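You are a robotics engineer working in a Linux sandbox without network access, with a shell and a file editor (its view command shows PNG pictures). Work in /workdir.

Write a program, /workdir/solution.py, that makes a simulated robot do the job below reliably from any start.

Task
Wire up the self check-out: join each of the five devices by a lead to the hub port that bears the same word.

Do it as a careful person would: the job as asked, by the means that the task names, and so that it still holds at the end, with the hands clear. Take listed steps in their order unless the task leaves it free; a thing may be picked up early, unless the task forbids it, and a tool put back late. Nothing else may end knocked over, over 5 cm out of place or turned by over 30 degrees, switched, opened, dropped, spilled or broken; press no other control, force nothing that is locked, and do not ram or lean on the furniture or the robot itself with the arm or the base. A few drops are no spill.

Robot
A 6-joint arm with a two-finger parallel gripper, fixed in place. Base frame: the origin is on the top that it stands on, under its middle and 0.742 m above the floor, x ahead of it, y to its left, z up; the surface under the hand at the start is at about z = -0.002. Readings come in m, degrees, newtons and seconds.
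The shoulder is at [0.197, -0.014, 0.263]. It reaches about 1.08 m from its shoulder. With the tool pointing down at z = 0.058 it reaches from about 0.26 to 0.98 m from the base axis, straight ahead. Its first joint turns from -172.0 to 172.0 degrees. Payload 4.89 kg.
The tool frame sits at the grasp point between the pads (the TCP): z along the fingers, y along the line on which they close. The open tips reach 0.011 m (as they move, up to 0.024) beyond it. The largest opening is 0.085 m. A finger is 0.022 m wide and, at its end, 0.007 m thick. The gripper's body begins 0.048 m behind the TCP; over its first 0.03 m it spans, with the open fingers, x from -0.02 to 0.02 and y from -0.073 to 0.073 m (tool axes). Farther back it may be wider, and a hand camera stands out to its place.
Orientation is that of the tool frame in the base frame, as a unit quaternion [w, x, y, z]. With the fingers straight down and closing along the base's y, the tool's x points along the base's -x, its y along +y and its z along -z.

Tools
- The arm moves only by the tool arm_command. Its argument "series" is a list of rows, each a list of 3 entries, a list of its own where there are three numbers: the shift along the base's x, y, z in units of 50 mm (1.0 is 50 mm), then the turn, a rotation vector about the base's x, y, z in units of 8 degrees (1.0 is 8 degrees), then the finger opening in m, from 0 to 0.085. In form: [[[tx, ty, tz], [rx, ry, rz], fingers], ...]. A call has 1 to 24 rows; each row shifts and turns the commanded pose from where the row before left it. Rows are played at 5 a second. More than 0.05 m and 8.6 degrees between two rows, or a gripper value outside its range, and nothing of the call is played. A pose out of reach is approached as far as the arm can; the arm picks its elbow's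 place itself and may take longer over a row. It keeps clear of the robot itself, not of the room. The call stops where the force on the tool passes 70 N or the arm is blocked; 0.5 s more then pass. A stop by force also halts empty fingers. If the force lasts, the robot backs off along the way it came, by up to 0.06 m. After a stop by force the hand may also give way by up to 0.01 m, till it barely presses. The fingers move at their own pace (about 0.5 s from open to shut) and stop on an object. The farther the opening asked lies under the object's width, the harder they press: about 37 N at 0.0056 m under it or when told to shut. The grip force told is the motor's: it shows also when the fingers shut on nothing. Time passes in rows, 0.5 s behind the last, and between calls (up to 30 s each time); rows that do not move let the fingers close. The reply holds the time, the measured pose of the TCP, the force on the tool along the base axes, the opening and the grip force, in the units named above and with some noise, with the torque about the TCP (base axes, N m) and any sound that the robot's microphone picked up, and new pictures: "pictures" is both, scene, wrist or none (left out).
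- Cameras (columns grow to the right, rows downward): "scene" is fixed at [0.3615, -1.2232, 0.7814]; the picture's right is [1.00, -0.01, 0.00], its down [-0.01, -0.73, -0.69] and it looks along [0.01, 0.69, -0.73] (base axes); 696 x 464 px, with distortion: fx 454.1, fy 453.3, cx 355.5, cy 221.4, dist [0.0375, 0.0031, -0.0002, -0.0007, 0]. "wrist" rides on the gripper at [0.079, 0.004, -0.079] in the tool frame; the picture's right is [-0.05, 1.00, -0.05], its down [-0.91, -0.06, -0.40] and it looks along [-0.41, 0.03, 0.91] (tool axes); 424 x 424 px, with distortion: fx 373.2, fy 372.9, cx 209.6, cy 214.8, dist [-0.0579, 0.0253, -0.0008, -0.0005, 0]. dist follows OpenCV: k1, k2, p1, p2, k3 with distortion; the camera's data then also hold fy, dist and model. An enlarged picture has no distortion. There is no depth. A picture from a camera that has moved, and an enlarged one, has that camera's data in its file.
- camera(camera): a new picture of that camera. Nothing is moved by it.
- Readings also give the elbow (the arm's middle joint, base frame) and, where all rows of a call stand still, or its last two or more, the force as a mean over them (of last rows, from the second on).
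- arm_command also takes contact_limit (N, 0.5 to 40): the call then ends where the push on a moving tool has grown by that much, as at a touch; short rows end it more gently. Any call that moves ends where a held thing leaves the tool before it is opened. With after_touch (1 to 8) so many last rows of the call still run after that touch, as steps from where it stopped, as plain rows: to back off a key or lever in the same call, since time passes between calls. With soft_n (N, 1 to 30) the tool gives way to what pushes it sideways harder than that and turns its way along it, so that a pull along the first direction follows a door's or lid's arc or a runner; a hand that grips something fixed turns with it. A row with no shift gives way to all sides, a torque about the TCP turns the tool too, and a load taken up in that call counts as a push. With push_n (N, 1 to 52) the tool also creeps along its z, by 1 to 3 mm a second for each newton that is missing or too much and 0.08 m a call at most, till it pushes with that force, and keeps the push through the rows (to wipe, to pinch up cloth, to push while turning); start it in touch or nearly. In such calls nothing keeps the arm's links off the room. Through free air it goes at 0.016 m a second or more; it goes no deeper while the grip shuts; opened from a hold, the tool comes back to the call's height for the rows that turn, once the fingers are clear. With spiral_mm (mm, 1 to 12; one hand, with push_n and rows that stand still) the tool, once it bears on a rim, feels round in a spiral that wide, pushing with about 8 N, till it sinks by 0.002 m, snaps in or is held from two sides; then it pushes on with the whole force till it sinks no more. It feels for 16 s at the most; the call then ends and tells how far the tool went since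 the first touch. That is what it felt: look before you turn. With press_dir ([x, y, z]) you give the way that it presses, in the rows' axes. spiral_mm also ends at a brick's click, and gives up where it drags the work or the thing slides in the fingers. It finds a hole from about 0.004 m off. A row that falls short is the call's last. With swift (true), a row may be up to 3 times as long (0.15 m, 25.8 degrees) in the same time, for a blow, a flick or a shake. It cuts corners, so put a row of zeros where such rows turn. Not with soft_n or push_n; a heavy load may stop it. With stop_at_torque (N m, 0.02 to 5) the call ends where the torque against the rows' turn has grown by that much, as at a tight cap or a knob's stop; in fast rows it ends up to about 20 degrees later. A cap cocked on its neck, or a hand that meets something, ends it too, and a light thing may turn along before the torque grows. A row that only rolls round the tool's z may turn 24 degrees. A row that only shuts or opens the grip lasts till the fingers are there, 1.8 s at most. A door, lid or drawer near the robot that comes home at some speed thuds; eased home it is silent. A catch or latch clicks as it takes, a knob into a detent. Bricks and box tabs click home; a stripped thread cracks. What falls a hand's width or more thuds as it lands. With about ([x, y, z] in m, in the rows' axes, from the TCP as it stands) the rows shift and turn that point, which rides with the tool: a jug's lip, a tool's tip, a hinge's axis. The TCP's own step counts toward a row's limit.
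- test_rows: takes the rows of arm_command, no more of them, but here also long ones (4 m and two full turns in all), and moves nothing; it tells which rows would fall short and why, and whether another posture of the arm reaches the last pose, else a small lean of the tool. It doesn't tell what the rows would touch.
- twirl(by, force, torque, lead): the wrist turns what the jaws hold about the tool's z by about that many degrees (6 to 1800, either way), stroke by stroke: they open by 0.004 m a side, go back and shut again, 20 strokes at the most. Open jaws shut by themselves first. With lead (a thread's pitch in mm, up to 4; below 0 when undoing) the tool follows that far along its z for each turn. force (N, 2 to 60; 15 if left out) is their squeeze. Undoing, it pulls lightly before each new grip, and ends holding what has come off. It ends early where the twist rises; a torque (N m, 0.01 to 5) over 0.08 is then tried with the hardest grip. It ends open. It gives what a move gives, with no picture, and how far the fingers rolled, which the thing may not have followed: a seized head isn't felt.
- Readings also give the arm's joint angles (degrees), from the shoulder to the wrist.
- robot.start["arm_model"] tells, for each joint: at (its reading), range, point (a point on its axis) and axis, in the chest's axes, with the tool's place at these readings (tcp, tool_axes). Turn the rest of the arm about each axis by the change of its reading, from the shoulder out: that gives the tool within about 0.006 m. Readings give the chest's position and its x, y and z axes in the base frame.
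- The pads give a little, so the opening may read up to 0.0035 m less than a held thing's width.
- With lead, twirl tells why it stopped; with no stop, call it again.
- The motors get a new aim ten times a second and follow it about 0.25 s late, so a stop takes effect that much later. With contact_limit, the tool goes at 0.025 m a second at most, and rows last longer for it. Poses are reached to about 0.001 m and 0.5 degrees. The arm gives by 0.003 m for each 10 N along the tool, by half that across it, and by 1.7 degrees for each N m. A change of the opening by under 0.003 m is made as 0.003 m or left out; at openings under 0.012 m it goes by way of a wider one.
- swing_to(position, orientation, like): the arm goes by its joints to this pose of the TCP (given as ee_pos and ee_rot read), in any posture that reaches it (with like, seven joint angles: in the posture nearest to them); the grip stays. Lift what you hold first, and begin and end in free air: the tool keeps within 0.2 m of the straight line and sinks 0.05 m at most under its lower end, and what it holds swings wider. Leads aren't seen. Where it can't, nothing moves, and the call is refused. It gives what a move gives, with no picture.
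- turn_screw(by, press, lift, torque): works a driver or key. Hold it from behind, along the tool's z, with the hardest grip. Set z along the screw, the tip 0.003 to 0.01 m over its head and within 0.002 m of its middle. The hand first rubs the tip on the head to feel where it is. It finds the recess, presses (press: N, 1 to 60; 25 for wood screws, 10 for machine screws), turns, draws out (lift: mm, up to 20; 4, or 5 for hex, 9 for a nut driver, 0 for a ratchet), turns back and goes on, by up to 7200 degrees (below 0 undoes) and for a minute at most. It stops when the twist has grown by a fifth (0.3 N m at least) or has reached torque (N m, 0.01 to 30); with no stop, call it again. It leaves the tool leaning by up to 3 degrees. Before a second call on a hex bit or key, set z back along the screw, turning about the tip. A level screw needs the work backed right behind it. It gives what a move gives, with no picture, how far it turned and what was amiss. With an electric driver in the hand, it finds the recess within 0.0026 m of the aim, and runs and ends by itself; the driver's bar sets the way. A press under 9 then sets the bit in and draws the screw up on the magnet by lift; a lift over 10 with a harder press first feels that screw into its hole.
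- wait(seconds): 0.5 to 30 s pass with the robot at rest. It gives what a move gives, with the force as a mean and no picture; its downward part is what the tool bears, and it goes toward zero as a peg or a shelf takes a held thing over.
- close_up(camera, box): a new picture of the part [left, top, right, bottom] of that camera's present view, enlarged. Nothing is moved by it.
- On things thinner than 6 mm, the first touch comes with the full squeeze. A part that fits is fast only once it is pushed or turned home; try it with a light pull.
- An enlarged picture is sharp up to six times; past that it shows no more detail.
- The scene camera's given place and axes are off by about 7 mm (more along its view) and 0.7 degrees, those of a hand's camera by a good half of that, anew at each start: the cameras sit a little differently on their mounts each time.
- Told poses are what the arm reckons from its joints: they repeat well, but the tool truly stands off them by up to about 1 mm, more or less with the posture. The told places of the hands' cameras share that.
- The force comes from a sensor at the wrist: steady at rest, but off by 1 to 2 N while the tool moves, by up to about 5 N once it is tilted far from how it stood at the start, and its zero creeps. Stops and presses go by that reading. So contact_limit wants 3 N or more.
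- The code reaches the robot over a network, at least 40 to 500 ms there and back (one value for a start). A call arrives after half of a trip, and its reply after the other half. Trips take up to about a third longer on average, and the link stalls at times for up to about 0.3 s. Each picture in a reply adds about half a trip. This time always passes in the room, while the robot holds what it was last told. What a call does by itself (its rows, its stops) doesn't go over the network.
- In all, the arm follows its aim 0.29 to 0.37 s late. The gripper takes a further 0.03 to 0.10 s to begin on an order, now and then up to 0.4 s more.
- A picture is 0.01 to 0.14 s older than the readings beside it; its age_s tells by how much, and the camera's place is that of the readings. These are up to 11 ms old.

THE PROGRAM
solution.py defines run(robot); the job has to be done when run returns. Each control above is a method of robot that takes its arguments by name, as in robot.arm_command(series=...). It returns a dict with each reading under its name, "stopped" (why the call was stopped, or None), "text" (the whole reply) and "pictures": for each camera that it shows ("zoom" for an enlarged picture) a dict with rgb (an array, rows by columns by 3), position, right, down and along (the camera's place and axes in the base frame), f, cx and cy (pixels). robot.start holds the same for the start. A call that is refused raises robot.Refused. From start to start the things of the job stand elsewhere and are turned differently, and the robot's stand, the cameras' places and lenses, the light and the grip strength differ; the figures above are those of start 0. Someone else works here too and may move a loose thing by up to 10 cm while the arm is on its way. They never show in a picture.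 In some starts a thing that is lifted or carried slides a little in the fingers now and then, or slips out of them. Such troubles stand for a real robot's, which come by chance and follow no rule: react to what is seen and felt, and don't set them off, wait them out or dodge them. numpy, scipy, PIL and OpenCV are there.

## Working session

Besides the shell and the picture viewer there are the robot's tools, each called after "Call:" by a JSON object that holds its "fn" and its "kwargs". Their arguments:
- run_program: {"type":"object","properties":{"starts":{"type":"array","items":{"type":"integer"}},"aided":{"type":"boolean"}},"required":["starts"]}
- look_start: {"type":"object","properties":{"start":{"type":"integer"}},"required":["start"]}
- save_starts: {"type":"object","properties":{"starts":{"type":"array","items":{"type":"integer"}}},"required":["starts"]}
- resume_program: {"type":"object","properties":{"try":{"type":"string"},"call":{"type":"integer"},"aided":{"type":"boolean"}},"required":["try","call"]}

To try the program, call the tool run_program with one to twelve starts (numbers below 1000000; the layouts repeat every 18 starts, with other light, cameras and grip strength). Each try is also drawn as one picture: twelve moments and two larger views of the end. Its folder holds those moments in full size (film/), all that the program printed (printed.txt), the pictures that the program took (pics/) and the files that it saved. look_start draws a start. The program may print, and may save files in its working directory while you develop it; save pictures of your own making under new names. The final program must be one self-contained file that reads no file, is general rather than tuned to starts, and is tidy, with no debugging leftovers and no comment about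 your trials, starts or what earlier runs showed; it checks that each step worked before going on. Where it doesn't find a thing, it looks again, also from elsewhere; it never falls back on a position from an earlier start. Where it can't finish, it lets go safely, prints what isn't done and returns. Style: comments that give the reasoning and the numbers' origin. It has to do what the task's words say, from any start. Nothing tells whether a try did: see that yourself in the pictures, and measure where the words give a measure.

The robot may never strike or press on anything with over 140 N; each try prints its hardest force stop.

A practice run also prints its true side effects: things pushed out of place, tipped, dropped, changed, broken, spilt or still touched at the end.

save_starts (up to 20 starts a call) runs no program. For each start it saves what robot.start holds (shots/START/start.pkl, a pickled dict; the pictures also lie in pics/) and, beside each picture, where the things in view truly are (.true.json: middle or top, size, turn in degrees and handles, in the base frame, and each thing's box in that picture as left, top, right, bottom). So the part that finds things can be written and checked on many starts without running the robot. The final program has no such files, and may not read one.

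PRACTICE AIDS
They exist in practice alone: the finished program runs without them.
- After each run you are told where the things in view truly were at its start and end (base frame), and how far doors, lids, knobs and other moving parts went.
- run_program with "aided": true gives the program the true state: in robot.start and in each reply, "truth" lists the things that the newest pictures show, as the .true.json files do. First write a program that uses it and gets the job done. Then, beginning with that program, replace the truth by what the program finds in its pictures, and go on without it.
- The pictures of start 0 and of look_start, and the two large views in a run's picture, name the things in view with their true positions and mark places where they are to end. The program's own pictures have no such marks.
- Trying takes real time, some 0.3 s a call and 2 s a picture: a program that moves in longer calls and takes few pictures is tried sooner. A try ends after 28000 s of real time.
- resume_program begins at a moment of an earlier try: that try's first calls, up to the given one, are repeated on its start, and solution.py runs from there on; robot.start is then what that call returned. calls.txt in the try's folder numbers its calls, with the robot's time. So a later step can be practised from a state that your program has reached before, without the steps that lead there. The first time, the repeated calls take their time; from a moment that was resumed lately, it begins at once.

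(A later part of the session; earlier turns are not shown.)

```bash
cd /workdir && grep -v '^$' runs/029_start111/printed.txt | cut -c1-170 | head -32; cat src/c_hub.py src/d_cal.py src/e_ports.py
```

```text
  PULL CORD grey 9 [-151.3  188.8   24.  -173.2  237.3   33. ]
  PULL CORD grey 26 [ -92.5  256.    24.  -128.3  295.5   33. ]
  PULL CORD red 42 [-180.1 -133.5   24.  -214.4 -179.1   33. ]
  PULL CORD red 60 [-250.9 -279.3   24.  -261.7 -225.9   33. ]
  PULL CORD blue 81 [-247.5 -305.5   26.3 -288.1 -262.4   35.3]
  PULL CORD black 100 [-125.9  356.5   24.  -184.7  367.3   33. ]
  PULL CORD yellow 115 [-130.1 -363.4   26.3 -153.6 -411.7   35.3]
== [134] 9 yellow (0, 0) o9 post 1  at [-130.   50.   61.] -> [-70.  50.  25.]
  took [ 0.2  0.2 -0.3 -0.   0.1  0.1] w 15.6/15.4 gf 30.3 moved [-0.5 -0.6  9.  -0.5]
== [148] 9 yellow (5, 0) o9 post 1  at [-76.  61.  42.] FIX
  took [-0.2  0.7 -0.5  0.1  0.5 -0.1] w 15.3/15.4 gf 30.8 moved [-0.5  0.6  6.   0.2]
  hand [-0.  -0.4 -0.   0.   0.  -0. ] q 0.36 w 15.3 T [ 1.  -0.2 -2.1] y0 t105
  push  -12.6:2 -12.6:4 -11.0:5(1,-4) -10.8:11 -10.7:12 | yz [ 0.1 -2.7]
  hand [-0.3 -0.5 -0.2  0.  -0.1  0.2] q 0.47 w 15.3 T [ 1.1  0.4 -2.1] y-0 t104
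  push  -12.4:1 -11.7:5 -11.2:7 -11.0:10 -10.8:15 -10.4:17 -10.0:21 -9.1:25 -9.1:28(-2,3) -9.0:32(-3,5) -8.9:35 | yz [ 0.1 -1.7]
  hand [ 0. -0. -0. -0. -0.  0.] q 0.54 w 15.3 T [ 1.2 -0.1 -2.5] y0 t100
  push  -12.7:3 -12.1:5 -10.9:6 -10.6:8 -9.6:13 -8.2:12 -8.1:17 -8.1:21 -8.0:24 -6.1:23(-1,3) -6.0:24(-1,4) -3.2:21 | yz [-0.1  2. ]
  hand [ 0.  -0.1  0.   0.   0.  -0. ] q 0.90 w 19.5 T [-0.6  0.  -0.5] y1 t91
  push  -10.2:2 -9.5:3 -8.4:6 -6.5:5 -5.9:8 -5.4:11 -4.7:12 -3.3:13 -0.8:9* -0.4:14 | yz [0.1 0.3]
== [254] 8 blue (25, 0) o4 post 1  at [-246.  -15.  -46.] 
  took [ 0.3 -0.7  0.  -0.2  0.  -0.5] w 15.6/15.4 gf 30.5 moved [-0.1  0.3  0.  -0. ]
  hand [ 0.  0.  0. -0.  0.  0.] q 0.88 w 15.3 T [-0.4  0.4 -0.4] y-0 t90
  push  -9.6:3 -8.4:5 -6.9:3 -6.2:6 -5.5:8 -4.9:10 -3.4:11 -2.6:12 -0.5:11* -0.0:15 | yz [-0.3  0.7]
== [291] 7 red (25, 0) o3 post 1  at [-218.  -66.  -33.] 
  took [-0.2  0.2  0.2  0.1 -0.1 -0.5] w 11.7/11.4 gf 30.5 moved [-0.1  0.2 -0.  -0. ]
  hand [-0.  0. -0.  0. -0. -0.] q 0.00 w 11.7 T [-0.5 -0.1 -0.5] y-0 t90
  push  -12.7:4 -10.3:2 -9.0:4(-0,4) -8.1:3 -6.5:5 -5.6:5 -5.0:8 -3.6:9 -2.8:9 -0.7:9* -0.3:12 | yz [0.3 1. ]
Traceback (most recent call last):
  File "solution.py", line 1923, in run
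    try: _run(robot)
         ~~~~^^^^^^^
  File "solution.py", line 1828, in run


# ---------------------------------------------------------------- finding the hub

HUB_DEPTH, HUB_LENGTH, HUB_HEIGHT = 0.10, 0.26, 0.07


def box_mean(image, heading, x_range, y_range, cell):
    """For each cell of a map, its mean over a turned rectangle placed at that cell."""
    half = int(np.hypot(np.abs(x_range).max(), np.abs(y_range).max()) / cell) + 1
    x, y = np.mgrid[-half:half + 1, -half:half + 1] * cell
    c, s = np.cos(np.radians(heading)), np.sin(np.radians(heading))
    weight = 1.0
    for along, (low, high) in ((c * x + s * y, x_range), (c * y - s * x, y_range)):
        weight = weight * np.clip(np.minimum(along - low, high - along) / cell + 0.5, 0, 1)
    return cv2.filter2D(image, -1, (weight / weight.sum()).astype(np.float32))


def hub_guesses(view, around, radius, cell, headings):
    """Likely frames of the hub's front foot (x into the hub), the best first.

    The hub is a dark box within the arm's reach, with light table before it and a light name along its top's front.
    """
    span = np.arange(-radius, radius, cell)
    floor = grid(Pose(around), span, span)
    reach = np.linalg.norm(floor, axis=-1)
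    workspace = view.shows(floor) & (reach > 0.3) & (reach < 1.0)
    if not workspace.any():
        return []
    light = view.rgb.max(-1)
    wood = np.percentile(view.sample(floor, light)[workspace], 60)
    stroke = np.ones((int(0.02 / cell) | 1,) * 2)       # wider than any letter's stroke, so an opening wipes them out
    layers = [cv2.morphologyEx(view.sample(floor + z * UP, light), cv2.MORPH_OPEN, stroke)
              for z in np.linspace(0.005, HUB_HEIGHT - 0.005, 3)]
    dark = np.clip(1.8 - 2 * np.max(layers, 0) / wood, 0, 1) * view.shows(floor)
    top = view.sample(floor + HUB_HEIGHT * UP, cv2.GaussianBlur(view.rgb.min(-1), (0, 0), 1))
    ground = cv2.morphologyEx(top, cv2.MORPH_OPEN, stroke)
    letters = np.clip(3 * (top - ground) / wood, 0, 1) * (ground < 0.7 * wood)
    half = HUB_LENGTH / 2
    scores = []
    for heading in headings:
        body = box_mean(dark, heading, (0, HUB_DEPTH), (-half, half), cell)
        before = box_mean(dark, heading, (-0.05, 0), (-half, half), cell)
        name = box_mean(letters, heading, (0.008, 0.032), (-0.8 * half, 0.8 * half), cell)
        blank = box_mean(letters, heading, (0.04, HUB_DEPTH), (-half, half), cell)
        faces_robot = floor @ turn(UP, heading)[:, 0] > 0
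        scores.append(np.clip(body - before, 0, 1) * (name - blank) * workspace * faces_robot)
    best, which = np.max(scores, 0), np.argmax(scores, 0)
    guesses = []
    for _ in range(3):
        at = np.unravel_index(best.argmax(), best.shape)
        if best[at] < 0.05:
            break
        guesses.append(level_pose(floor[at], headings[which[at]]))
        best[np.linalg.norm(floor - floor[at], axis=-1) < 0.15] = 0
    return guesses


def confirm_hub(arm, guess):
    """Look at a supposed hub from high over it, and follow what is seen till two looks agree. Gives whether they did.

    The hand's room is reckoned from this frame: 2 degrees make the 20 mm that it has to spare at the row's ends.
    """
    arm.kin.row = guess
    for look, bearing in enumerate((0, 30, -30, 0)):
        row = arm.kin.row
        if not arm.aim_camera(row.out([0, 0, 0.03]), stations(row, 0.42, 70, bearing)):
            break
        found = hub_guesses(arm.picture(), row.p, 0.25, 0.003, heading_of(row.R[:, 0]) + np.arange(-60, 61))
        if not found:
            break
        hub = arm.kin.row = found[0]
        if look and np.linalg.norm(hub.p - row.p) < 0.03 and angle_between(hub.R[:, 0], row.R[:, 0]) < 3.5:
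            arm.kin.row = level_pose((hub.p + row.p) / 2, heading_of(hub.R[:, 0] + row.R[:, 0]))
            return True
    return False


def find_hub(arm):
    """Find the hub in the scene camera's picture, else in the hand camera's, and confirm it from above."""
    around = arm.pose.p * [1, 1, 0]
    for swing in (0, 30, -60):          # the arm itself may be what hides it
        if swing:
            arm.play(arm.kin.joint_way(arm.joints, arm.joints + [swing, 0, 0, 0, 0, 0]))
        for view in (arm.scene_picture, arm.picture):
            if any(confirm_hub(arm, guess) for guess in hub_guesses(view(), around, 0.6, 0.005, np.arange(0, 360, 4))):
                return
    raise Trouble("the hub is not to be seen")


# ---------------------------------------------------------------- calibrating the hand camera

def table_matches(arm, views, spot, cell):
    """Pixels at which two views show the same bit of wood grain, as (view, view, rays, rays)."""
    span = np.arange(-0.2, 0.2, cell)
    plane = grid(Pose([spot[0], spot[1], arm.kin.table]), span, span)
    grains, usable = [], []
    for view in views:
        shade = np.log(view.sample(plane).sum(-1) + 30)
        grain = cv2.GaussianBlur(shade, (0, 0), 1) - cv2.GaussianBlur(shade, (0, 0), 8)
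        grains.append((128 + 127 * np.tanh(grain / 0.08)).astype(np.uint8))
        seen = view.shows(plane) & (view.sample(plane, ndimage.maximum_filter(view.fingers, 45)) == 0)
        flat = ndimage.minimum_filter(np.abs(grain) < 0.2, 15)          # leads and plugs stand out more than wood
        usable.append(ndimage.minimum_filter(seen & (arm.kin.row.into(plane)[..., 0] < -0.01), 25) & flat)
    matches = []
    for a, b in itertools.combinations(range(len(views)), 2):
        first = cv2.goodFeaturesToTrack(grains[a], 80, 0.01, 12, blockSize=15,
                                        mask=(usable[a] & usable[b]).astype(np.uint8))
        if first is None:
            continue
        second = cv2.calcOpticalFlowPyrLK(grains[a], grains[b], first, None, winSize=(25, 25), maxLevel=2)[0]
        back = cv2.calcOpticalFlowPyrLK(grains[b], grains[a], second, None, winSize=(25, 25), maxLevel=2)[0]
        alike = [cv2.matchTemplate(cv2.getRectSubPix(grains[a], (25, 25), p[0].tolist()),
                                   cv2.getRectSubPix(grains[b], (25, 25), q[0].tolist()),
                                   cv2.TM_CCOEFF_NORMED).item() > 0.8 for p, q in zip(first, second)]
        good = (np.linalg.norm(back - first, axis=-1)[:, 0] < 0.3) & alike
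        if good.any():
            spots = [plane[0, 0] + np.pad(at[good, 0, ::-1], ((0, 0), (0, 1))) * cell for at in (first, second)]
            rays = [views[k].local_rays(views[k].project(points)) for k, points in zip((a, b), spots)]
            # Wood grain fixes a match across its lines only, so each gets a weight by direction.
            patches = [cv2.getRectSubPix(grains[a], (25, 25), p.tolist()).astype(float) for p in first[good, 0]]
            slopes = np.array([np.reshape(np.gradient(patch), (2, -1)) for patch in patches])
            strength, axes = np.linalg.eigh(slopes @ slopes.swapaxes(1, 2))
            matches.append((a, b, *rays, axes * (strength / strength[:, 1:])[:, None] ** 0.75))
    return matches


def fit_mount(arm, views, spot):
    """Find the camera's true place on the hand and the table's height; gives the median miss and the matches' count."""
    def unpack(x):
        return Pose(x[:3] * MM, from_rotvec(np.radians(x[3:6]))), x[6] * MM

    def misses(x):
        correction, table = unpack(x)
        cameras = [view.told @ correction for view in views]

        def on_table(k, rays):
            rays = rays @ cameras[k].R.T
            return (cameras[k].p + rays * (table - cameras[k].p[2]) / rays[:, 2:])[:, :2]
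        height = np.mean([camera.p[2] for camera in cameras]) - table
        return np.concatenate([np.einsum("ni,nij->nj", on_table(a, first) - on_table(b, second), weights).ravel()
                               for a, b, first, second, weights in matches]) / MM * 0.2 / height

    x = np.zeros(7)
    for cell in (0.0015, 0.001, 0.0007):
        matches = table_matches(arm, views, spot, cell)
        if not matches:
            return np.inf, 0
        x = optimize.least_squares(misses, x, loss="soft_l1", f_scale=0.1).x
        arm.correction, arm.kin.table = unpack(x)
        for view in views:
            view.pose = view.told @ arm.correction
    left = np.abs(misses(x))
    return np.median(left), len(left) // 2


def calibrate(arm):
    """The told place of the hand camera is some millimetres off, too much for a port, and heights differ.

    Both follow from pictures of the same wood grain, taken from several sides and with the camera rolled.
    """
    row, views = arm.kin.row, []
    #         x      y     distance, elevation, bearing, roll
    looks = ((0.0, 0.0, 0.3, 85, 0, 0), (0.06, 0.07, 0.2, 60, 0, -50), (-0.04, 0.07, 0.2, 60, 90, -100),
             (-0.02, -0.07, 0.2, 85, 0, -100), (-0.05, 0.0, 0.2, 60, 180, -40), (0.0, -0.08, 0.2, 60, -90, 30),
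             (0.0, 0.08, 0.2, 85, 0, 100), (0.06, -0.06, 0.2, 60, 0, 100))
    for ahead in (-0.2, -0.16):
        for x, y, distance, elevation, bearing, roll in looks:
            if arm.aim_camera(row.out([ahead + x, y, 0]), stations(row, distance, elevation, bearing),
                              roll * np.array([1, 0.8, 0.6, 0.4])):
                views.append(arm.picture())
        miss, count = fit_mount(arm, views, row.out([ahead, 0, 0]))
        if miss < 0.4 and count > 150:      # mm: less than a pixel covers from 0.2 m
            row.p[2] = arm.kin.table
            return
    raise Trouble("the hand camera's pictures of the table do not agree")


# ---------------------------------------------------------------- finding the ports

PORT_HEIGHT = 0.038     # over the table, roughly: it only aims the first look
PORT_SIZES = {"usb": (12.3 * MM, 5.0 * MM), "network": (12.0 * MM, 8.4 * MM), "jack": (4.0 * MM, 4.0 * MM)}


def port_outline(kind, size):
    """Stretches of a port's rim: for each, points (z, y) on it and their outward normals."""
    half = np.array(PORT_SIZES[kind][::-1]) * size / 2
    if kind == "jack":
        angles = np.radians(np.arange(0, 360, 15)).reshape(8, 3)
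        normals = np.stack([np.sin(angles), np.cos(angles)], -1)
        return normals * half, normals
    sides = np.repeat([(1, 0), (0, 1), (-1, 0), (0, -1)], 2, 0)[:, None]
    along = np.tile([[0.15, 0.45, 0.75], [-0.15, -0.45, -0.75]], (4, 1))[..., None]
    return (sides + along * sides[..., ::-1]) * half, sides * np.ones_like(along)


def ports_in(view, face, half_width, half_height, cell, kinds=tuple(PORT_SIZES)):
    """Ports round the origin of an upright face: (kind, point), the plainest first.

    On light and dark housings alike, a port is dark all over and has a lighter rim all round.
    """
    plane = grid(face, np.arange(-half_height, half_height, cell), np.arange(-half_width, half_width, cell), (2, 1))
    shade = cv2.GaussianBlur(np.log(view.sample(plane).mean(-1) + 15), (0, 0), 0.12 * MM / cell)
    seen = ndimage.minimum_filter(view.shows(plane), int(0.014 / cell), mode="constant")

    def moved(image, by):
        return cv2.warpAffine(image, np.array([[1, 0, -by[1] / cell], [0, 1, -by[0] / cell]]), image.shape[::-1])

    scores, forms = [], list(itertools.product(kinds, (0.9, 0.95, 1, 1.05, 1.1)))
    for kind, size in forms:
        points, normals = port_outline(kind, size)
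        rim, inner = (np.array([np.mean([moved(shade, at) for at in stretch], 0) for stretch in points + normals * out])
                      for out in (0.25 * MM, -0.5 * MM))
        core = np.ones((np.array(PORT_SIZES[kind][::-1]) * 0.55 / cell).astype(int) | 1)
        contrast = rim - np.maximum(inner, cv2.dilate(shade, core))
        scores.append(np.minimum(contrast.mean(0), 1.5 * contrast.min(0)) * seen)
    best, which = np.max(scores, 0), np.argmax(scores, 0)
    found = []
    while best.max() > 0.25:
        at = np.unravel_index(best.argmax(), best.shape)
        apart = np.linalg.norm(plane - plane[at], axis=-1)
        weight = np.maximum(best - 0.7 * best[at], 0) * (apart < 1 * MM)
        found.append((forms[which[at]][0], np.average(plane.reshape(-1, 3), 0, weight.ravel())))
        best[:, apart[at[0]] < 0.022] = 0      # letters of the word above it may look like a small port
    return found


def crossing(sightings):
    """The point nearest to some lines of sight (eye, point), and by how much each one misses it."""
    eyes, points = np.array(sightings).swapaxes(0, 1)
    rays = unit(points - eyes)
    across = np.eye(3) - rays[:, :, None] * rays[:, None]
    middle = np.linalg.solve(across.sum(0) + 1e-6 * np.eye(3), np.einsum("nij,nj->i", across, eyes) + 1e-6 * points[-1])
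    return middle, np.linalg.norm(np.einsum("nij,nj->ni", across, middle - eyes), axis=1)


class Port:
    """A port's kind and middle, with the pictures and lines of sight that they come from."""

    def __init__(self, kind, point):
        self.kind, self.p = kind, point
        self.sightings, self.views = [], []
        self.sure = False

    def sight(self, arm):
        """Look at it enlarged from where the camera is, and cross that line of sight with the earlier ones."""
        view = arm.close_up(self.p + 0.008 * UP, 0.075)
        found = ports_in(view, Pose(self.p, arm.kin.row.R), 0.02, 0.012, 0.2 * MM, [self.kind])
        if found:
            self.sightings.append((view.pose.p, found[0][1]))
            self.views.append(view)
            self.p = crossing(self.sightings)[0]
        return bool(found)

    def measure(self, arm):
        """Sight it from both sides, till three lines of sight meet within a millimetre."""
        for elevation, bearing in ((45, -25), (45, 25), (62, 0), (30, 0), (55, 45), (55, -45)):
            if arm.aim_camera(self.p, stations(arm.kin.row, 0.2, elevation, bearing), (150, 180, 210)):
                self.sight(arm)
            if len(self.sightings) >= 3 and bearing >= 0:
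                self.p, misses = crossing(self.sightings)
                self.sure = misses.max() < 1 * MM
                if self.sure:
                    return
                if len(misses) > 3:
                    del self.sightings[misses.argmax()], self.views[misses.argmax()]


def in_line(ports, row, within):
    """The largest set of these ports that lie on one level line."""
    local = row.into(np.reshape([port.p for port in ports], (-1, 3)))
    best = []
    for a, b in itertools.combinations(local, 2):
        off = np.linalg.norm(np.cross(local - a, unit((b - a) * [1, 1, 0])), axis=1)
        best = max(best, [port for port, by in zip(ports, off) if by < within], key=len)
    return best


def survey_ports(arm):
    """The ten ports from left to right. The row's frame is set anew from them.

    The devices stand in line with the hub, up to half a metre to each side. Each further sweep looks more closely.
    """
    ports = []
    for distance, elevation, count in ((0.24, 40, 9), (0.2, 52, 12), (0.2, 30, 14)):
        row = arm.kin.row
        for y in np.linspace(0.5, -0.5, count) * np.sign(row.into(arm.pose.p)[1]):
            spot = row.out([0, y, PORT_HEIGHT])
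            if not arm.aim_camera(spot, stations(row, distance, elevation)):
                continue
            for kind, point in ports_in(arm.close_up(spot, 0.18), Pose(spot, row.R), 0.09, 0.035, 0.3 * MM):
                if all(abs(row.into(point)[1] - row.into(port.p)[1]) > 0.025 for port in ports):
                    ports.append(Port(kind, point))
            for port in ports[:]:
                if not port.sure and abs(row.into(port.p)[1] - y) < 0.2 and arm.lens.shows(port.p, 25):
                    if not port.sight(arm) and not port.sightings:
                        ports.remove(port)
        for port in ports[::-1]:
            if not port.sure:
                port.measure(arm)
        ports = in_line([port for port in ports if port.sure], row, 4 * MM)
        ports.sort(key=lambda port: -row.into(port.p)[1])
        if len(ports) >= 5:
            x, y, _ = row.into([port.p for port in ports]).T
            slope, ahead = np.polyfit(y, x, 1)
            arm.kin.row = row @ level_pose([ahead, 0, 0], -np.degrees(np.arctan(slope)))
        if len(ports) == 10:
            return ports
    raise Trouble(f"found {len(ports)} ports in place of ten")


# ---------------------------------------------------------------- reading the words

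def word_pictures(port, row):
    """The word over a port, seen square on, from its last few pictures. It stands 19 mm over the port's middle."""
    cell = 0.2 * MM
    plane = grid(Pose(port.p, row.R), np.arange(0.009, 0.028, cell), np.arange(-0.023, 0.023, cell), (2, 1))
    shades = [np.log(view.sample(plane).mean(-1) + 15) for view in port.views[-3:]]
    return [cv2.GaussianBlur(shade, (0, 0), 1.5) - cv2.GaussianBlur(shade, (0, 0), 8) for shade in shades]


def same_word(first, second, row):
    """How alike the words over two ports look, 0 to 1, be they light on dark or dark on light."""
    def alike(a, b):
        return max(np.abs(cv2.matchTemplate(a, cv2.resize(b[12:-12, 15:-15], None, fx=size, fy=size),
                                            cv2.TM_CCOEFF_NORMED)).max() for size in (0.95, 1, 1.05))
    return np.median([alike(a, b) for a, b in itertools.product(word_pictures(first, row), word_pictures(second, row))])


def pair_ports(ports, row):
    """Pairs of a hub port and the device's port that has the same kind and word."""
    by_distance = sorted(ports, key=lambda port: abs(row.into(port.p)[1]))
    on_hub, on_devices = by_distance[:5], by_distance[5:]
    alike = np.array([[same_word(a, b, row) if a.kind == b.kind else 0 for b in on_devices] for a in on_hub])
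    chosen = optimize.linear_sum_assignment(alike, maximize=True)
    if alike[chosen].min() == 0:
        raise Trouble("the hub's ports and the devices' do not pair up")
    return [(on_hub[a], on_devices[b]) for a, b in zip(*chosen)]


def housings(pairs, row):
    """Boxes round the hub and round each device, from the places of their ports. No device is over 0.11 m wide."""
    on_hub, on_devices = row.into([[port.p for port in pair] for pair in pairs])[..., 1].T
    hub = ((0, on_hub.min() - 0.04, -1), (0.2, on_hub.max() + 0.04, 1.06 * HUB_HEIGHT))
    return [hub] + [box for y in on_devices for box in device_boxes(y - 0.055, y + 0.055)]
```

```bash
cd /workdir && cat src/*.py > solution.py && python3 -c "import solution" && python3 -m pyflakes solution.py 2>&1 | head; wc -l solution.py
```

```text
python3.13: No module named pyflakes
1831 solution.py
```

Call:
{"fn": "run_program", "kwargs": {"starts": [126,129,130,131,132,133,134,135,136,137,138,143]}}

```text
start 126: the program ran to its end; ended at 724 s after 538 calls; force stops 0; side effects: none; picture: runs/030_start126/film.png
truly, at the start (base frame, m): grey lead middle [0.33, -0.25, 0.001]; grey plug middle [0.395, -0.307, 0.004], turned -95.0 degrees; grey plug middle [0.392, -0.221, 0.004], turned -117.0 degrees; black lead middle [0.248, -0.232, 0.001]; black plug middle [0.327, -0.394, 0.004], turned -102.0 degrees; black plug middle [0.397, -0.094, 0.004], turned -88.0 degrees; yellow lead middle [0.33, -0.689, 0.001]; yellow plug middle [0.438, -0.431, 0.004], turned -58.0 degrees; yellow plug middle [0.489, -0.922, 0.004], turned -98.0 degrees; blue lead middle [0.349, -0.699, 0.002]; blue plug middle [0.347, -0.53, 0.004], turned -48.0 degrees; blue plug middle [0.49,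 -0.728, 0.004], turned -36.0 degrees; red lead middle [0.408, -0.613, 0.001]; red plug middle [0.434, -0.546, 0.004], turned -58.0 degrees; red plug middle [0.465, -0.594, 0.004], turned -25.0 degrees
truly, at the end (base frame, m): grey lead middle [0.4, -0.299, 0.032]; grey plug middle [0.475, -0.344, 0.038], turned -78.0 degrees; grey plug middle [0.449, -0.226, 0.038], turned -78.0 degrees; black lead middle [0.347, -0.264, 0.012]; black plug middle [0.485, -0.39, 0.038], turned -78.0 degrees; black plug middle [0.42, -0.089, 0.037], turned -78.0 degrees; yellow lead middle [0.402, -0.663, 0.009]; yellow plug middle [0.497, -0.436, 0.037], turned -78.0 degrees; yellow plug middle [0.585, -0.846, 0.038], turned -78.0 degrees; blue lead middle [0.439, -0.626, 0.015]; blue plug middle [0.507, -0.482, 0.038], turned -78.0 degrees; blue plug middle [0.562, -0.731, 0.038], turned -78.0 degrees; red lead middle [0.47, -0.591, 0.034]; red plug middle [0.517, -0.528, 0.038], turned -78.0 degrees; red plug middle [0.538, -0.629, 0.038], turned -78.0 degrees
All five leads are plugged in at both ends.

start 129: the program ran to its end; ended at 873 s after 613 calls; force stops 0; side effects: none; picture: runs/030_start129/film.png
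truly, at the start (base frame, m): grey lead middle [0.706, -0.464, -0.006]; grey plug middle [0.629, -0.464, -0.003], turned 121.0 degrees; grey plug middle [0.659, -0.519, -0.003], turned 99.0 degrees; black lead middle [0.715, -0.395, -0.006]; black plug middle [0.549, -0.464, -0.003], turned 150.0 degrees; black plug middle [0.807, -0.545, -0.003], turned 158.0 degrees; yellow lead middle [0.312, -0.27, -0.006]; yellow plug middle [0.495, -0.438, -0.002], turned 159.0 degrees; yellow plug middle [0.097, -0.332, -0.002], turned -172.0 degrees; blue lead middle [0.34, -0.263, -0.004]; blue plug middle [0.452, -0.37, -0.002], turned -172.0 degrees; blue plug middle [0.209, -0.363, -0.002], turned 169.0 degrees; red lead middle [0.316, -0.324, -0.006]; red plug middle [0.364, -0.386, -0.003], turned -179.0 degrees; red plug middle [0.276, -0.382, -0.003], turned -170.0 degrees
truly, at the end (base frame, m): grey lead middle [0.619, -0.502, 0.025]; grey plug middle [0.548, -0.552, 0.031], turned 166.0 degrees; grey plug middle [0.664, -0.579, 0.032], turned 167.0 degrees; black lead middle [0.669, -0.472, 0.005]; black plug middle [0.501, -0.541, 0.031], turned 167.0 degrees; black plug middle [0.8, -0.612, 0.032], turned 167.0 degrees; yellow lead middle [0.273, -0.392, 0.01]; yellow plug middle [0.454, -0.532, 0.032], turned 167.0 degrees; yellow plug middle [0.045, -0.436, 0.032], turned 166.0 degrees; blue lead middle [0.308, -0.4, 0.008]; blue plug middle [0.407, -0.521, 0.032], turned 166.0 degrees; blue plug middle [0.16, -0.464, 0.032], turned 167.0 degrees; red lead middle [0.323, -0.441, 0.024]; red plug middle [0.36, -0.511, 0.032], turned 167.0 degrees; red plug middle [0.261, -0.487, 0.032], turned 167.0 degrees
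All five leads are plugged in at both ends.

start 130: the program ran to its end; ended at 815 s after 583 calls; force stops 0; side effects: none; picture: runs/030_start130/film.png
truly, at the start (base frame, m): grey lead middle [0.744, -0.429, -0.006]; grey plug middle [0.659, -0.456, -0.003], turned 150.0 degrees; grey plug middle [0.75, -0.499, -0.003], turned 122.0 degrees; black lead middle [0.744, -0.295, -0.005]; black plug middle [0.551, -0.363, -0.003], turned 162.0 degrees; black plug middle [0.896, -0.424, -0.003], turned 174.0 degrees; yellow lead middle [0.408, -0.276, -0.006]; yellow plug middle [0.559, -0.43, -0.003], turned 158.0 degrees; yellow plug middle [0.147, -0.263, -0.003], turned 132.0 degrees; blue lead middle [0.298, -0.364, -0.006]; blue plug middle [0.434, -0.447, -0.003], turned -172.0 degrees; blue plug middle [0.223, -0.464, -0.003], turned -126.0 degrees; red lead middle [0.353, -0.353, -0.006]; red plug middle [0.402, -0.405, -0.003], turned 175.0 degrees; red plug middle [0.325, -0.414, -0.003], turned -152.0 degrees
truly, at the end (base frame, m): grey lead middle [0.672, -0.485, 0.024]; grey plug middle [0.602, -0.537, 0.03], turned 171.0 degrees; grey plug middle [0.722, -0.559, 0.031], turned 170.0 degrees; black lead middle [0.73, -0.45, 0.007]; black plug middle [0.556, -0.53, 0.032], turned 170.0 degrees; black plug middle [0.86, -0.583, 0.03], turned 170.0 degrees; yellow lead middle [0.345, -0.354, 0.002]; yellow plug middle [0.51, -0.524, 0.031], turned 170.0 degrees; yellow plug middle [0.097, -0.451, 0.031], turned 169.0 degrees; blue lead middle [0.362, -0.399, 0.008]; blue plug middle [0.464, -0.516, 0.031], turned 170.0 degrees; blue plug middle [0.212, -0.473, 0.031], turned 170.0 degrees; red lead middle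 [0.376, -0.442, 0.026]; red plug middle [0.418, -0.508, 0.031], turned 170.0 degrees; red plug middle [0.315, -0.489, 0.031], turned 170.0 degrees
All five leads are plugged in at both ends.

start 131: the program ran to its end; ended at 935 s after 587 calls; force stops 0; side effects: none; picture: runs/030_start131/film.png
truly, at the start (base frame, m): grey lead middle [0.703, -0.315, -0.001]; grey plug middle [0.669, -0.386, -0.001], turned -159.0 degrees; grey plug middle [0.779, -0.367, 0.0], turned -160.0 degrees; black lead middle [0.779, -0.335, -0.004]; black plug middle [0.595, -0.411, -0.001], turned 164.0 degrees; black plug middle [0.894, -0.46, -0.001], turned 146.0 degrees; yellow lead middle [0.298, -0.202, -0.004]; yellow plug middle [0.496, -0.369, 0.0], turned 171.0 degrees; yellow plug middle [0.087, -0.297, 0.0], turned -153.0 degrees; blue lead middle [0.32, -0.249, -0.004]; blue plug middle [0.47, -0.348, 0.0], turned -171.0 degrees; blue plug middle [0.176, -0.332, 0.0], turned -172.0 degrees; red lead middle [0.309, -0.354, -0.004]; red plug middle [0.377, -0.397, 0.0], turned -156.0 degrees; red plug middle [0.294, -0.419, 0.0], turned -147.0 degrees
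truly, at the end (base frame, m): grey lead middle [0.682, -0.4, 0.029]; grey plug middle [0.619, -0.462, 0.033], turned 177.0 degrees; grey plug middle [0.739, -0.467, 0.034], turned 178.0 degrees; black lead middle [0.725, -0.357, 0.008]; black plug middle [0.571, -0.46, 0.033], turned 177.0 degrees; black plug middle [0.879, -0.473, 0.033], turned 177.0 degrees; yellow lead middle [0.331, -0.306, 0.005]; yellow plug middle [0.525, -0.459, 0.033], turned 178.0 degrees; yellow plug middle [0.105, -0.44, 0.033], turned 178.0 degrees; blue lead middle [0.36, -0.354, 0.01]; blue plug middle [0.477, -0.457, 0.033], turned 177.0 degrees; blue plug middle [0.222, -0.447, 0.033], turned 178.0 degrees; red lead middle [0.381, -0.395, 0.029]; red plug middle [0.43, -0.456, 0.034], turned 177.0 degrees; red plug middle [0.327, -0.45, 0.033], turned 177.0 degrees
All five leads are plugged in at both ends.

start 132: the program ran to its end; ended at 722 s after 540 calls; force stops 0; side effects: none; picture: runs/030_start132/film.png
truly, at the start (base frame, m): grey lead middle [0.703, -0.462, 0.001]; grey plug middle [0.622, -0.421, 0.004], turned 99.0 degrees; grey plug middle [0.654, -0.521, 0.004], turned 91.0 degrees; black lead middle [0.683, -0.349, 0.002]; black plug middle [0.481, -0.397, 0.004], turned 145.0 degrees; black plug middle [0.812, -0.506, 0.004], turned 177.0 degrees; yellow lead middle [0.347, -0.294, 0.002]; yellow plug middle [0.536, -0.469, 0.005], turned 167.0 degrees; yellow plug middle [0.115, -0.369, 0.005], turned 166.0 degrees; blue lead middle [0.337, -0.297, 0.004]; blue plug middle [0.405, -0.411, 0.005], turned 145.0 degrees; blue plug middle [0.19, -0.373, 0.005], turned 158.0 degrees; red lead middle [0.264, -0.365, 0.001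]; red plug middle [0.303, -0.436, 0.004], turned 174.0 degrees; red plug middle [0.208, -0.409, 0.004], turned 173.0 degrees
truly, at the end (base frame, m): grey lead middle [0.606, -0.505, 0.029]; grey plug middle [0.53, -0.551, 0.038], turned 165.0 degrees; grey plug middle [0.648, -0.581, 0.037], turned 166.0 degrees; black lead middle [0.624, -0.486, 0.024]; black plug middle [0.485, -0.539, 0.038], turned 166.0 degrees; black plug middle [0.784, -0.617, 0.038], turned 166.0 degrees; yellow lead middle [0.29, -0.355, 0.011]; yellow plug middle [0.44, -0.529, 0.038], turned 166.0 degrees; yellow plug middle [0.033, -0.424, 0.038], turned 165.0 degrees; blue lead middle [0.294, -0.392, 0.015]; blue plug middle [0.395, -0.518, 0.038], turned 166.0 degrees; blue plug middle [0.147, -0.455, 0.038], turned 165.0 degrees; red lead middle [0.314, -0.437, 0.033]; red plug middle [0.35, -0.507, 0.038], turned 166.0 degrees; red plug middle [0.249, -0.479, 0.038], turned 165.0 degrees
All five leads are plugged in at both ends.

start 133: the program ran to its end; ended at 740 s after 591 calls; force stops 0; side effects: none; picture: runs/030_start133/film.png
truly, at the start (base frame, m): grey lead middle [0.769, -0.276, -0.001]; grey plug middle [0.736, -0.358, 0.002], turned -156.0 degrees; grey plug middle [0.866, -0.304, 0.002], turned -139.0 degrees; black lead middle [0.843, -0.222, -0.001]; black plug middle [0.631, -0.34, 0.002], turned 140.0 degrees; black plug middle [1.003, -0.3, 0.002], turned 177.0 degrees; yellow lead middle [0.415, -0.153, -0.001]; yellow plug middle [0.593, -0.279, 0.003], turned 132.0 degrees; yellow plug middle [0.169, -0.285, 0.003], turned 156.0 degrees; blue lead middle [0.395, -0.233, -0.001]; blue plug middle [0.564, -0.319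, 0.003], turned -144.0 degrees; blue plug middle [0.25, -0.334, 0.003], turned 170.0 degrees; red lead middle [0.432, -0.283, -0.001]; red plug middle [0.477, -0.325, 0.002], turned -179.0 degrees; red plug middle [0.433, -0.351, 0.002], turned -137.0 degrees
truly, at the end (base frame, m): grey lead middle [0.758, -0.307, 0.033]; grey plug middle [0.705, -0.377, 0.038], turned -176.0 degrees; grey plug middle [0.82, -0.37, 0.038], turned -176.0 degrees; black lead middle [0.801, -0.26, 0.012]; black plug middle [0.655, -0.38, 0.038], turned -176.0 degrees; black plug middle [0.959, -0.361, 0.038], turned -176.0 degrees; yellow lead middle [0.379, -0.253, 0.008]; yellow plug middle [0.605, -0.385, 0.038], turned -177.0 degrees; yellow plug middle [0.186, -0.411, 0.038], turned -176.0 degrees; blue lead middle [0.427, -0.298, 0.014]; blue plug middle [0.555, -0.388, 0.038], turned -177.0 degrees; blue plug middle [0.304, -0.404, 0.038], turned -176.0 degrees; red lead middle [0.453, -0.334, 0.033]; red plug middle [0.506, -0.392, 0.038], turned -177.0 degrees; red plug middle [0.408, -0.398, 0.038], turned -176.0 degrees
All five leads are plugged in at both ends.

start 134: the program ran to its end; ended at 841 s after 574 calls; force stops 0; side effects: none; picture: runs/030_start134/film.png
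truly, at the start (base frame, m): grey lead middle [0.266, -0.335, -0.003]; grey plug middle [0.35, -0.366, 0.0], turned -99.0 degrees; grey plug middle [0.314, -0.285, 0.0], turned -86.0 degrees; black lead middle [0.231, -0.289, -0.003]; black plug middle [0.352, -0.433, 0.0], turned -86.0 degrees; black plug middle [0.329, -0.129, 0.0], turned -86.0 degrees; yellow lead middle [0.291, -0.736, -0.002]; yellow plug middle [0.383, -0.576, 0.001], turned -94.0 degrees; yellow plug middle [0.489, -0.931, 0.0], turned -99.0 degrees; blue lead middle [0.252, -0.686, -0.001]; blue plug middle [0.365, -0.548, 0.0], turned -81.0 degrees; blue plug middle [0.332, -0.792, 0.001], turned -68.0 degrees; red lead middle [0.373, -0.71, -0.003]; red plug middle [0.403, -0.635, 0.0], turned -57.0 degrees; red plug middle [0.443, -0.724, 0.0], turned -56.0 degrees
truly, at the end (base frame, m): grey lead middle [0.394, -0.343, 0.027]; grey plug middle [0.462, -0.398, 0.033], turned -87.0 degrees; grey plug middle [0.453, -0.276, 0.033], turned -85.0 degrees; black lead middle [0.346, -0.298, 0.009]; black plug middle [0.465, -0.444, 0.033], turned -86.0 degrees; black plug middle [0.443, -0.137, 0.034], turned -85.0 degrees; yellow lead middle [0.35, -0.712, 0.006]; yellow plug middle [0.47, -0.49, 0.033], turned -86.0 degrees; yellow plug middle [0.5, -0.909, 0.033], turned -86.0 degrees; blue lead middle [0.387, -0.67, 0.011]; blue plug middle [0.474, -0.537, 0.033], turned -86.0 degrees; blue plug middle [0.493, -0.792, 0.033], turned -86.0 degrees; red lead middle [0.423, -0.639, 0.029]; red plug middle [0.478, -0.583, 0.034], turned -86.0 degrees; red plug middle [0.484, -0.688, 0.033], turned -86.0 degrees
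All five leads are plugged in at both ends.

start 135: the program ran to its end; ended at 1032 s after 724 calls; force stops 0; side effects: none; picture: runs/030_start135/film.png
truly, at the start (base frame, m): grey lead middle [0.218, -0.328, -0.004]; grey plug middle [0.289, -0.348, -0.001], turned -55.0 degrees; grey plug middle [0.266, -0.254, -0.001], turned -72.0 degrees; black lead middle [0.146, -0.224, -0.004]; black plug middle [0.214, -0.425, -0.001], turned -113.0 degrees; black plug middle [0.262, -0.085, -0.001], turned -124.0 degrees; yellow lead middle [0.092, -0.71, -0.004]; yellow plug middle [0.225, -0.503, 0.0], turned -89.0 degrees; yellow plug middle [0.244, -0.966, 0.0], turned -122.0 degrees; blue lead middle [0.085, -0.693, -0.004]; blue plug middle [0.176, -0.574, 0.0], turned -83.0 degrees; blue plug middle [0.186, -0.731, 0.0], turned -43.0 degrees; red lead middle [0.194, -0.649, -0.004]; red plug middle [0.252, -0.598, 0.0], turned -88.0 degrees; red plug middle [0.255, -0.696, 0.0], turned -88.0 degrees
truly, at the end (base frame, m): grey lead middle [0.224, -0.323, 0.025]; grey plug middle [0.29, -0.381, 0.034], turned -89.0 degrees; grey plug middle [0.287, -0.262, 0.033], turned -88.0 degrees; black lead middle [0.182, -0.272, 0.009]; black plug middle [0.29, -0.429, 0.033], turned -88.0 degrees; black plug middle [0.285, -0.122, 0.035], turned -89.0 degrees; yellow lead middle [0.157, -0.689, 0.006]; yellow plug middle [0.294, -0.477, 0.034], turned -89.0 degrees; yellow plug middle [0.301, -0.897, 0.034], turned -89.0 degrees; blue lead middle [0.2, -0.653, 0.011]; blue plug middle [0.294, -0.524, 0.034], turned -89.0 degrees; blue plug middle [0.3, -0.779, 0.034], turned -89.0 degrees; red lead middle [0.238, -0.624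, 0.029]; red plug middle [0.296, -0.572, 0.034], turned -89.0 degrees; red plug middle [0.297, -0.675, 0.034], turned -89.0 degrees
All five leads are plugged in at both ends.

start 136: the program ran to its end; ended at 926 s after 666 calls; force stops 0; side effects: none; picture: runs/030_start136/film.png
truly, at the start (base frame, m): grey lead middle [0.769, -0.269, -0.007]; grey plug middle [0.744, -0.357, -0.004], turned -171.0 degrees; grey plug middle [0.807, -0.313, -0.004], turned 168.0 degrees; black lead middle [0.701, -0.299, -0.006]; black plug middle [0.622, -0.43, -0.004], turned -115.0 degrees; black plug middle [0.917, -0.307, -0.004], turned -145.0 degrees; yellow lead middle [0.386, -0.234, -0.007]; yellow plug middle [0.59, -0.369, -0.003], turned 159.0 degrees; yellow plug middle [0.086, -0.329, -0.003], turned 133.0 degrees; blue lead middle [0.403, -0.269, -0.007]; blue plug middle [0.482, -0.342, -0.003], turned 127.0 degrees; blue plug middle [0.272, -0.378, -0.003], turned 173.0 degrees; red lead middle [0.398, -0.291, -0.007]; red plug middle [0.447, -0.335, -0.004], turned -176.0 degrees; red plug middle [0.367, -0.368, -0.004], turned -180.0 degrees
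truly, at the end (base frame, m): grey lead middle [0.701, -0.366, 0.021]; grey plug middle [0.64, -0.43, 0.03], turned 180.0 degrees; grey plug middle [0.762, -0.429, 0.03], turned 180.0 degrees; black lead middle [0.75, -0.343, 0.022]; black plug middle [0.593, -0.43, 0.029], turned -180.0 degrees; black plug middle [0.902, -0.429, 0.029], turned -180.0 degrees; yellow lead middle [0.341, -0.289, 0.002]; yellow plug middle [0.546, -0.432, 0.029], turned -178.0 degrees; blue lead middle [0.367, -0.336, 0.007]; blue plug middle [0.5, -0.433, 0.03], turned 180.0 degrees; blue plug middle [0.245, -0.435, 0.03], turned -180.0 degrees; red lead middle [0.4, -0.375, 0.025]; red plug middle [0.453, -0.434, 0.03], turned -179.0 degrees; red plug middle [0.349, -0.433, 0.03], turned 180.0 degrees
the black lead at the hub: the plug slipped out of the fingers
the black lead at the hub: the fingers shut on nothing
the grey lead at its device: a finger came down on something
the grey lead at its device: a finger came down on something
the black lead at the hub: the fingers shut on nothing
the black lead at the hub: the fingers shut on nothing
the grey lead at its device: a finger came down on something
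the grey lead at its device: the plug slipped out of the fingers
All five leads are plugged in at both ends.

start 137: the program ran to its end; ended at 837 s after 545 calls; force stops 0; side effects: none; picture: runs/030_start137/film.png
truly, at the start (base frame, m): grey lead middle [0.184, -0.344, -0.001]; grey plug middle [0.265, -0.38, 0.002], turned -77.0 degrees; grey plug middle [0.228, -0.266, 0.002], turned -64.0 degrees; black lead middle [0.164, -0.276, -0.001]; black plug middle [0.297, -0.403, 0.002], turned -89.0 degrees; black plug middle [0.249, -0.202, 0.002], turned -142.0 degrees; yellow lead middle [0.149, -0.647, 0.0]; yellow plug middle [0.309, -0.517, 0.003], turned -113.0 degrees; yellow plug middle [0.236, -0.886, 0.003], turned -97.0 degrees; blue lead middle [0.188, -0.653, 0.001]; blue plug middle [0.228, -0.545, 0.003], turned -51.0 degrees; blue plug middle [0.343, -0.721, 0.003], turned -69.0 degrees; red lead middle [0.295, -0.622, -0.001]; red plug middle [0.353, -0.589, 0.003], turned -99.0 degrees; red plug middle [0.36, -0.642, 0.003], turned -71.0 degrees
truly, at the end (base frame, m): grey lead middle [0.316, -0.319, 0.032]; grey plug middle [0.382, -0.377, 0.037], turned -89.0 degrees; grey plug middle [0.379, -0.259, 0.037], turned -88.0 degrees; black lead middle [0.269, -0.276, 0.012]; black plug middle [0.384, -0.425, 0.037], turned -89.0 degrees; black plug middle [0.376, -0.119, 0.036], turned -89.0 degrees; yellow lead middle [0.279, -0.663, 0.009]; yellow plug middle [0.387, -0.474, 0.037], turned -89.0 degrees; yellow plug middle [0.397, -0.894, 0.037], turned -88.0 degrees; blue lead middle [0.298, -0.637, 0.014]; blue plug middle [0.388, -0.522, 0.037], turned -88.0 degrees; blue plug middle [0.395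, -0.775, 0.037], turned -89.0 degrees; red lead middle [0.331, -0.623, 0.033]; red plug middle [0.39, -0.57, 0.037], turned -88.0 degrees; red plug middle [0.392, -0.671, 0.037], turned -89.0 degrees
the black lead at the hub: the fingers shut on nothing
All five leads are plugged in at both ends.

start 138: the program ran to its end; ended at 736 s after 521 calls; force stops 0; side effects: none; picture: runs/030_start138/film.png
truly, at the start (base frame, m): grey lead middle [0.201, -0.317, -0.001]; grey plug middle [0.281, -0.37, 0.001], turned -90.0 degrees; grey plug middle [0.251, -0.252, 0.001], turned -83.0 degrees; black lead middle [0.083, -0.293, -0.001]; black plug middle [0.222, -0.414, 0.001], turned -87.0 degrees; black plug middle [0.179, -0.143, 0.001], turned -83.0 degrees; yellow lead middle [0.172, -0.664, -0.001]; yellow plug middle [0.306, -0.42, 0.002], turned -60.0 degrees; yellow plug middle [0.271, -0.888, 0.002], turned -110.0 degrees; blue lead middle [0.248, -0.639, -0.001]; blue plug middle [0.352, -0.487, 0.002], turned -66.0 degrees; blue plug middle [0.335, -0.715, 0.002], turned -58.0 degrees; red lead middle [0.256, -0.632, -0.001]; red plug middle [0.326, -0.573, 0.002], turned -78.0 degrees; red plug middle [0.299, -0.702, 0.002], turned -109.0 degrees
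truly, at the end (base frame, m): grey lead middle [0.298, -0.317, 0.029]; grey plug middle [0.366, -0.373, 0.037], turned -87.0 degrees; grey plug middle [0.359, -0.254, 0.036], turned -87.0 degrees; black lead middle [0.251, -0.276, 0.011]; black plug middle [0.369, -0.421, 0.037], turned -87.0 degrees; black plug middle [0.352, -0.114, 0.037], turned -86.0 degrees; yellow lead middle [0.245, -0.683, 0.007]; yellow plug middle [0.373, -0.469, 0.036], turned -86.0 degrees; yellow plug middle [0.395, -0.888, 0.036], turned -87.0 degrees; blue lead middle [0.285, -0.648, 0.013]; blue plug middle [0.376, -0.517, 0.036], turned -87.0 degrees; blue plug middle [0.39, -0.77, 0.036], turned -87.0 degrees; red lead middle [0.322, -0.619, 0.032]; red plug middle [0.379, -0.565, 0.036], turned -87.0 degrees; red plug middle [0.384, -0.666, 0.037], turned -87.0 degrees
All five leads are plugged in at both ends.

start 143: the program ran to its end; ended at 754 s after 560 calls; force stops 0; side effects: none; picture: runs/030_start143/film.png
truly, at the start (base frame, m): grey lead middle [0.718, -0.229, -0.003]; grey plug middle [0.655, -0.293, -0.003], turned 179.0 degrees; grey plug middle [0.809, -0.282, -0.004], turned -143.0 degrees; black lead middle [0.771, -0.237, -0.006]; black plug middle [0.662, -0.39, -0.004], turned -161.0 degrees; black plug middle [0.951, -0.293, -0.004], turned -161.0 degrees; yellow lead middle [0.364, -0.16, -0.006]; yellow plug middle [0.545, -0.282, -0.003], turned 160.0 degrees; yellow plug middle [0.169, -0.302, -0.003], turned -164.0 degrees; blue lead middle [0.347, -0.24, -0.006]; blue plug middle [0.506, -0.325, -0.003], turned -159.0 degrees; blue plug middle [0.221, -0.344, -0.003], turned -174.0 degrees; red lead middle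 [0.401, -0.226, -0.003]; red plug middle [0.456, -0.292, -0.003], turned -168.0 degrees; red plug middle [0.366, -0.275, -0.003], turned -161.0 degrees
truly, at the end (base frame, m): grey lead middle [0.73, -0.358, 0.025]; grey plug middle [0.667, -0.42, 0.03], turned 178.0 degrees; grey plug middle [0.788, -0.423, 0.03], turned 179.0 degrees; black lead middle [0.778, -0.315, 0.006]; black plug middle [0.62, -0.418, 0.03], turned 178.0 degrees; black plug middle [0.928, -0.428, 0.03], turned 178.0 degrees; yellow lead middle [0.371, -0.268, 0.003]; yellow plug middle [0.574, -0.419, 0.03], turned 178.0 degrees; yellow plug middle [0.154, -0.406, 0.031], turned 178.0 degrees; blue lead middle [0.403, -0.317, 0.008]; blue plug middle [0.527, -0.417, 0.031], turned 178.0 degrees; blue plug middle [0.271, -0.411, 0.03], turned 178.0 degrees; red lead middle [0.43, -0.357, 0.026]; red plug middle [0.48, -0.417, 0.031], turned 178.0 degrees; red plug middle [0.376, -0.412, 0.03], turned 178.0 degrees
All five leads are plugged in at both ends.
```

View /workdir/runs/030_start136/film.png

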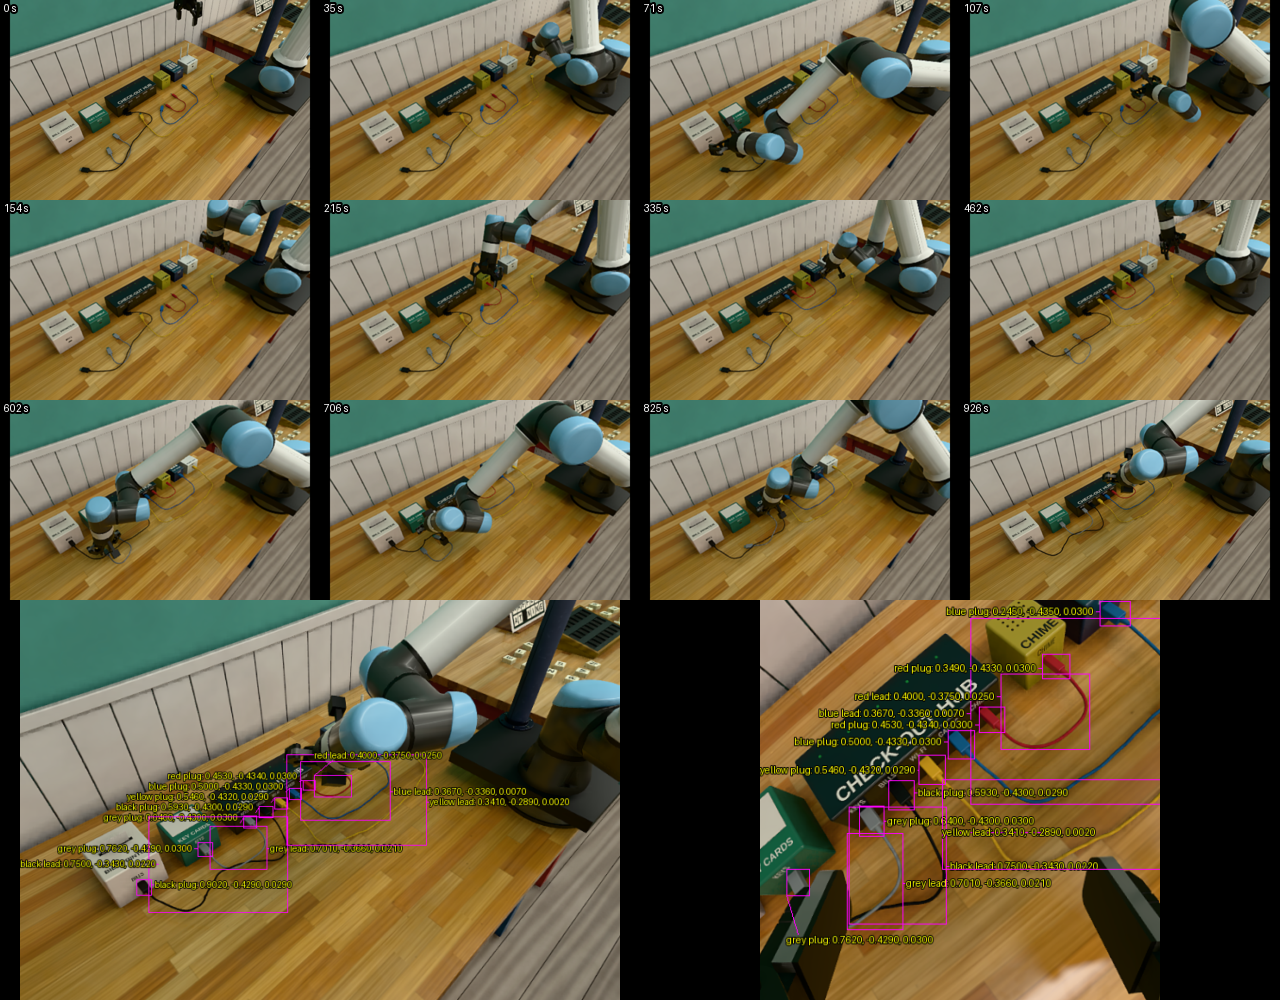

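```bash
cd /workdir && cat > v/end.py <<'EOF'
# the last ten enlarged pictures of each run: the final look at each port
import sys,glob,cv2,numpy as np,os
rows=[]
for d in sorted(glob.glob('/workdir/runs/%s_*'%sys.argv[1])):
    fs=sorted(glob.glob(d+'/pics/*.png'),key=lambda f:int(os.path.basename(f).split('_')[0]))[-10:]
    r=np.hstack([cv2.resize((255*(cv2.imread(f)/255)**0.75).astype(np.uint8),(150,150),interpolation=cv2.INTER_AREA) for f in fs]); cv2.putText(r,d.split('start')[1],(2,14),0,0.5,(255,0,255),2); rows.append(r)
cv2.imwrite('/workdir/v/a.png',np.vstack(rows))
EOF
python3 v/end.py 030
```

```text
(no output)
```

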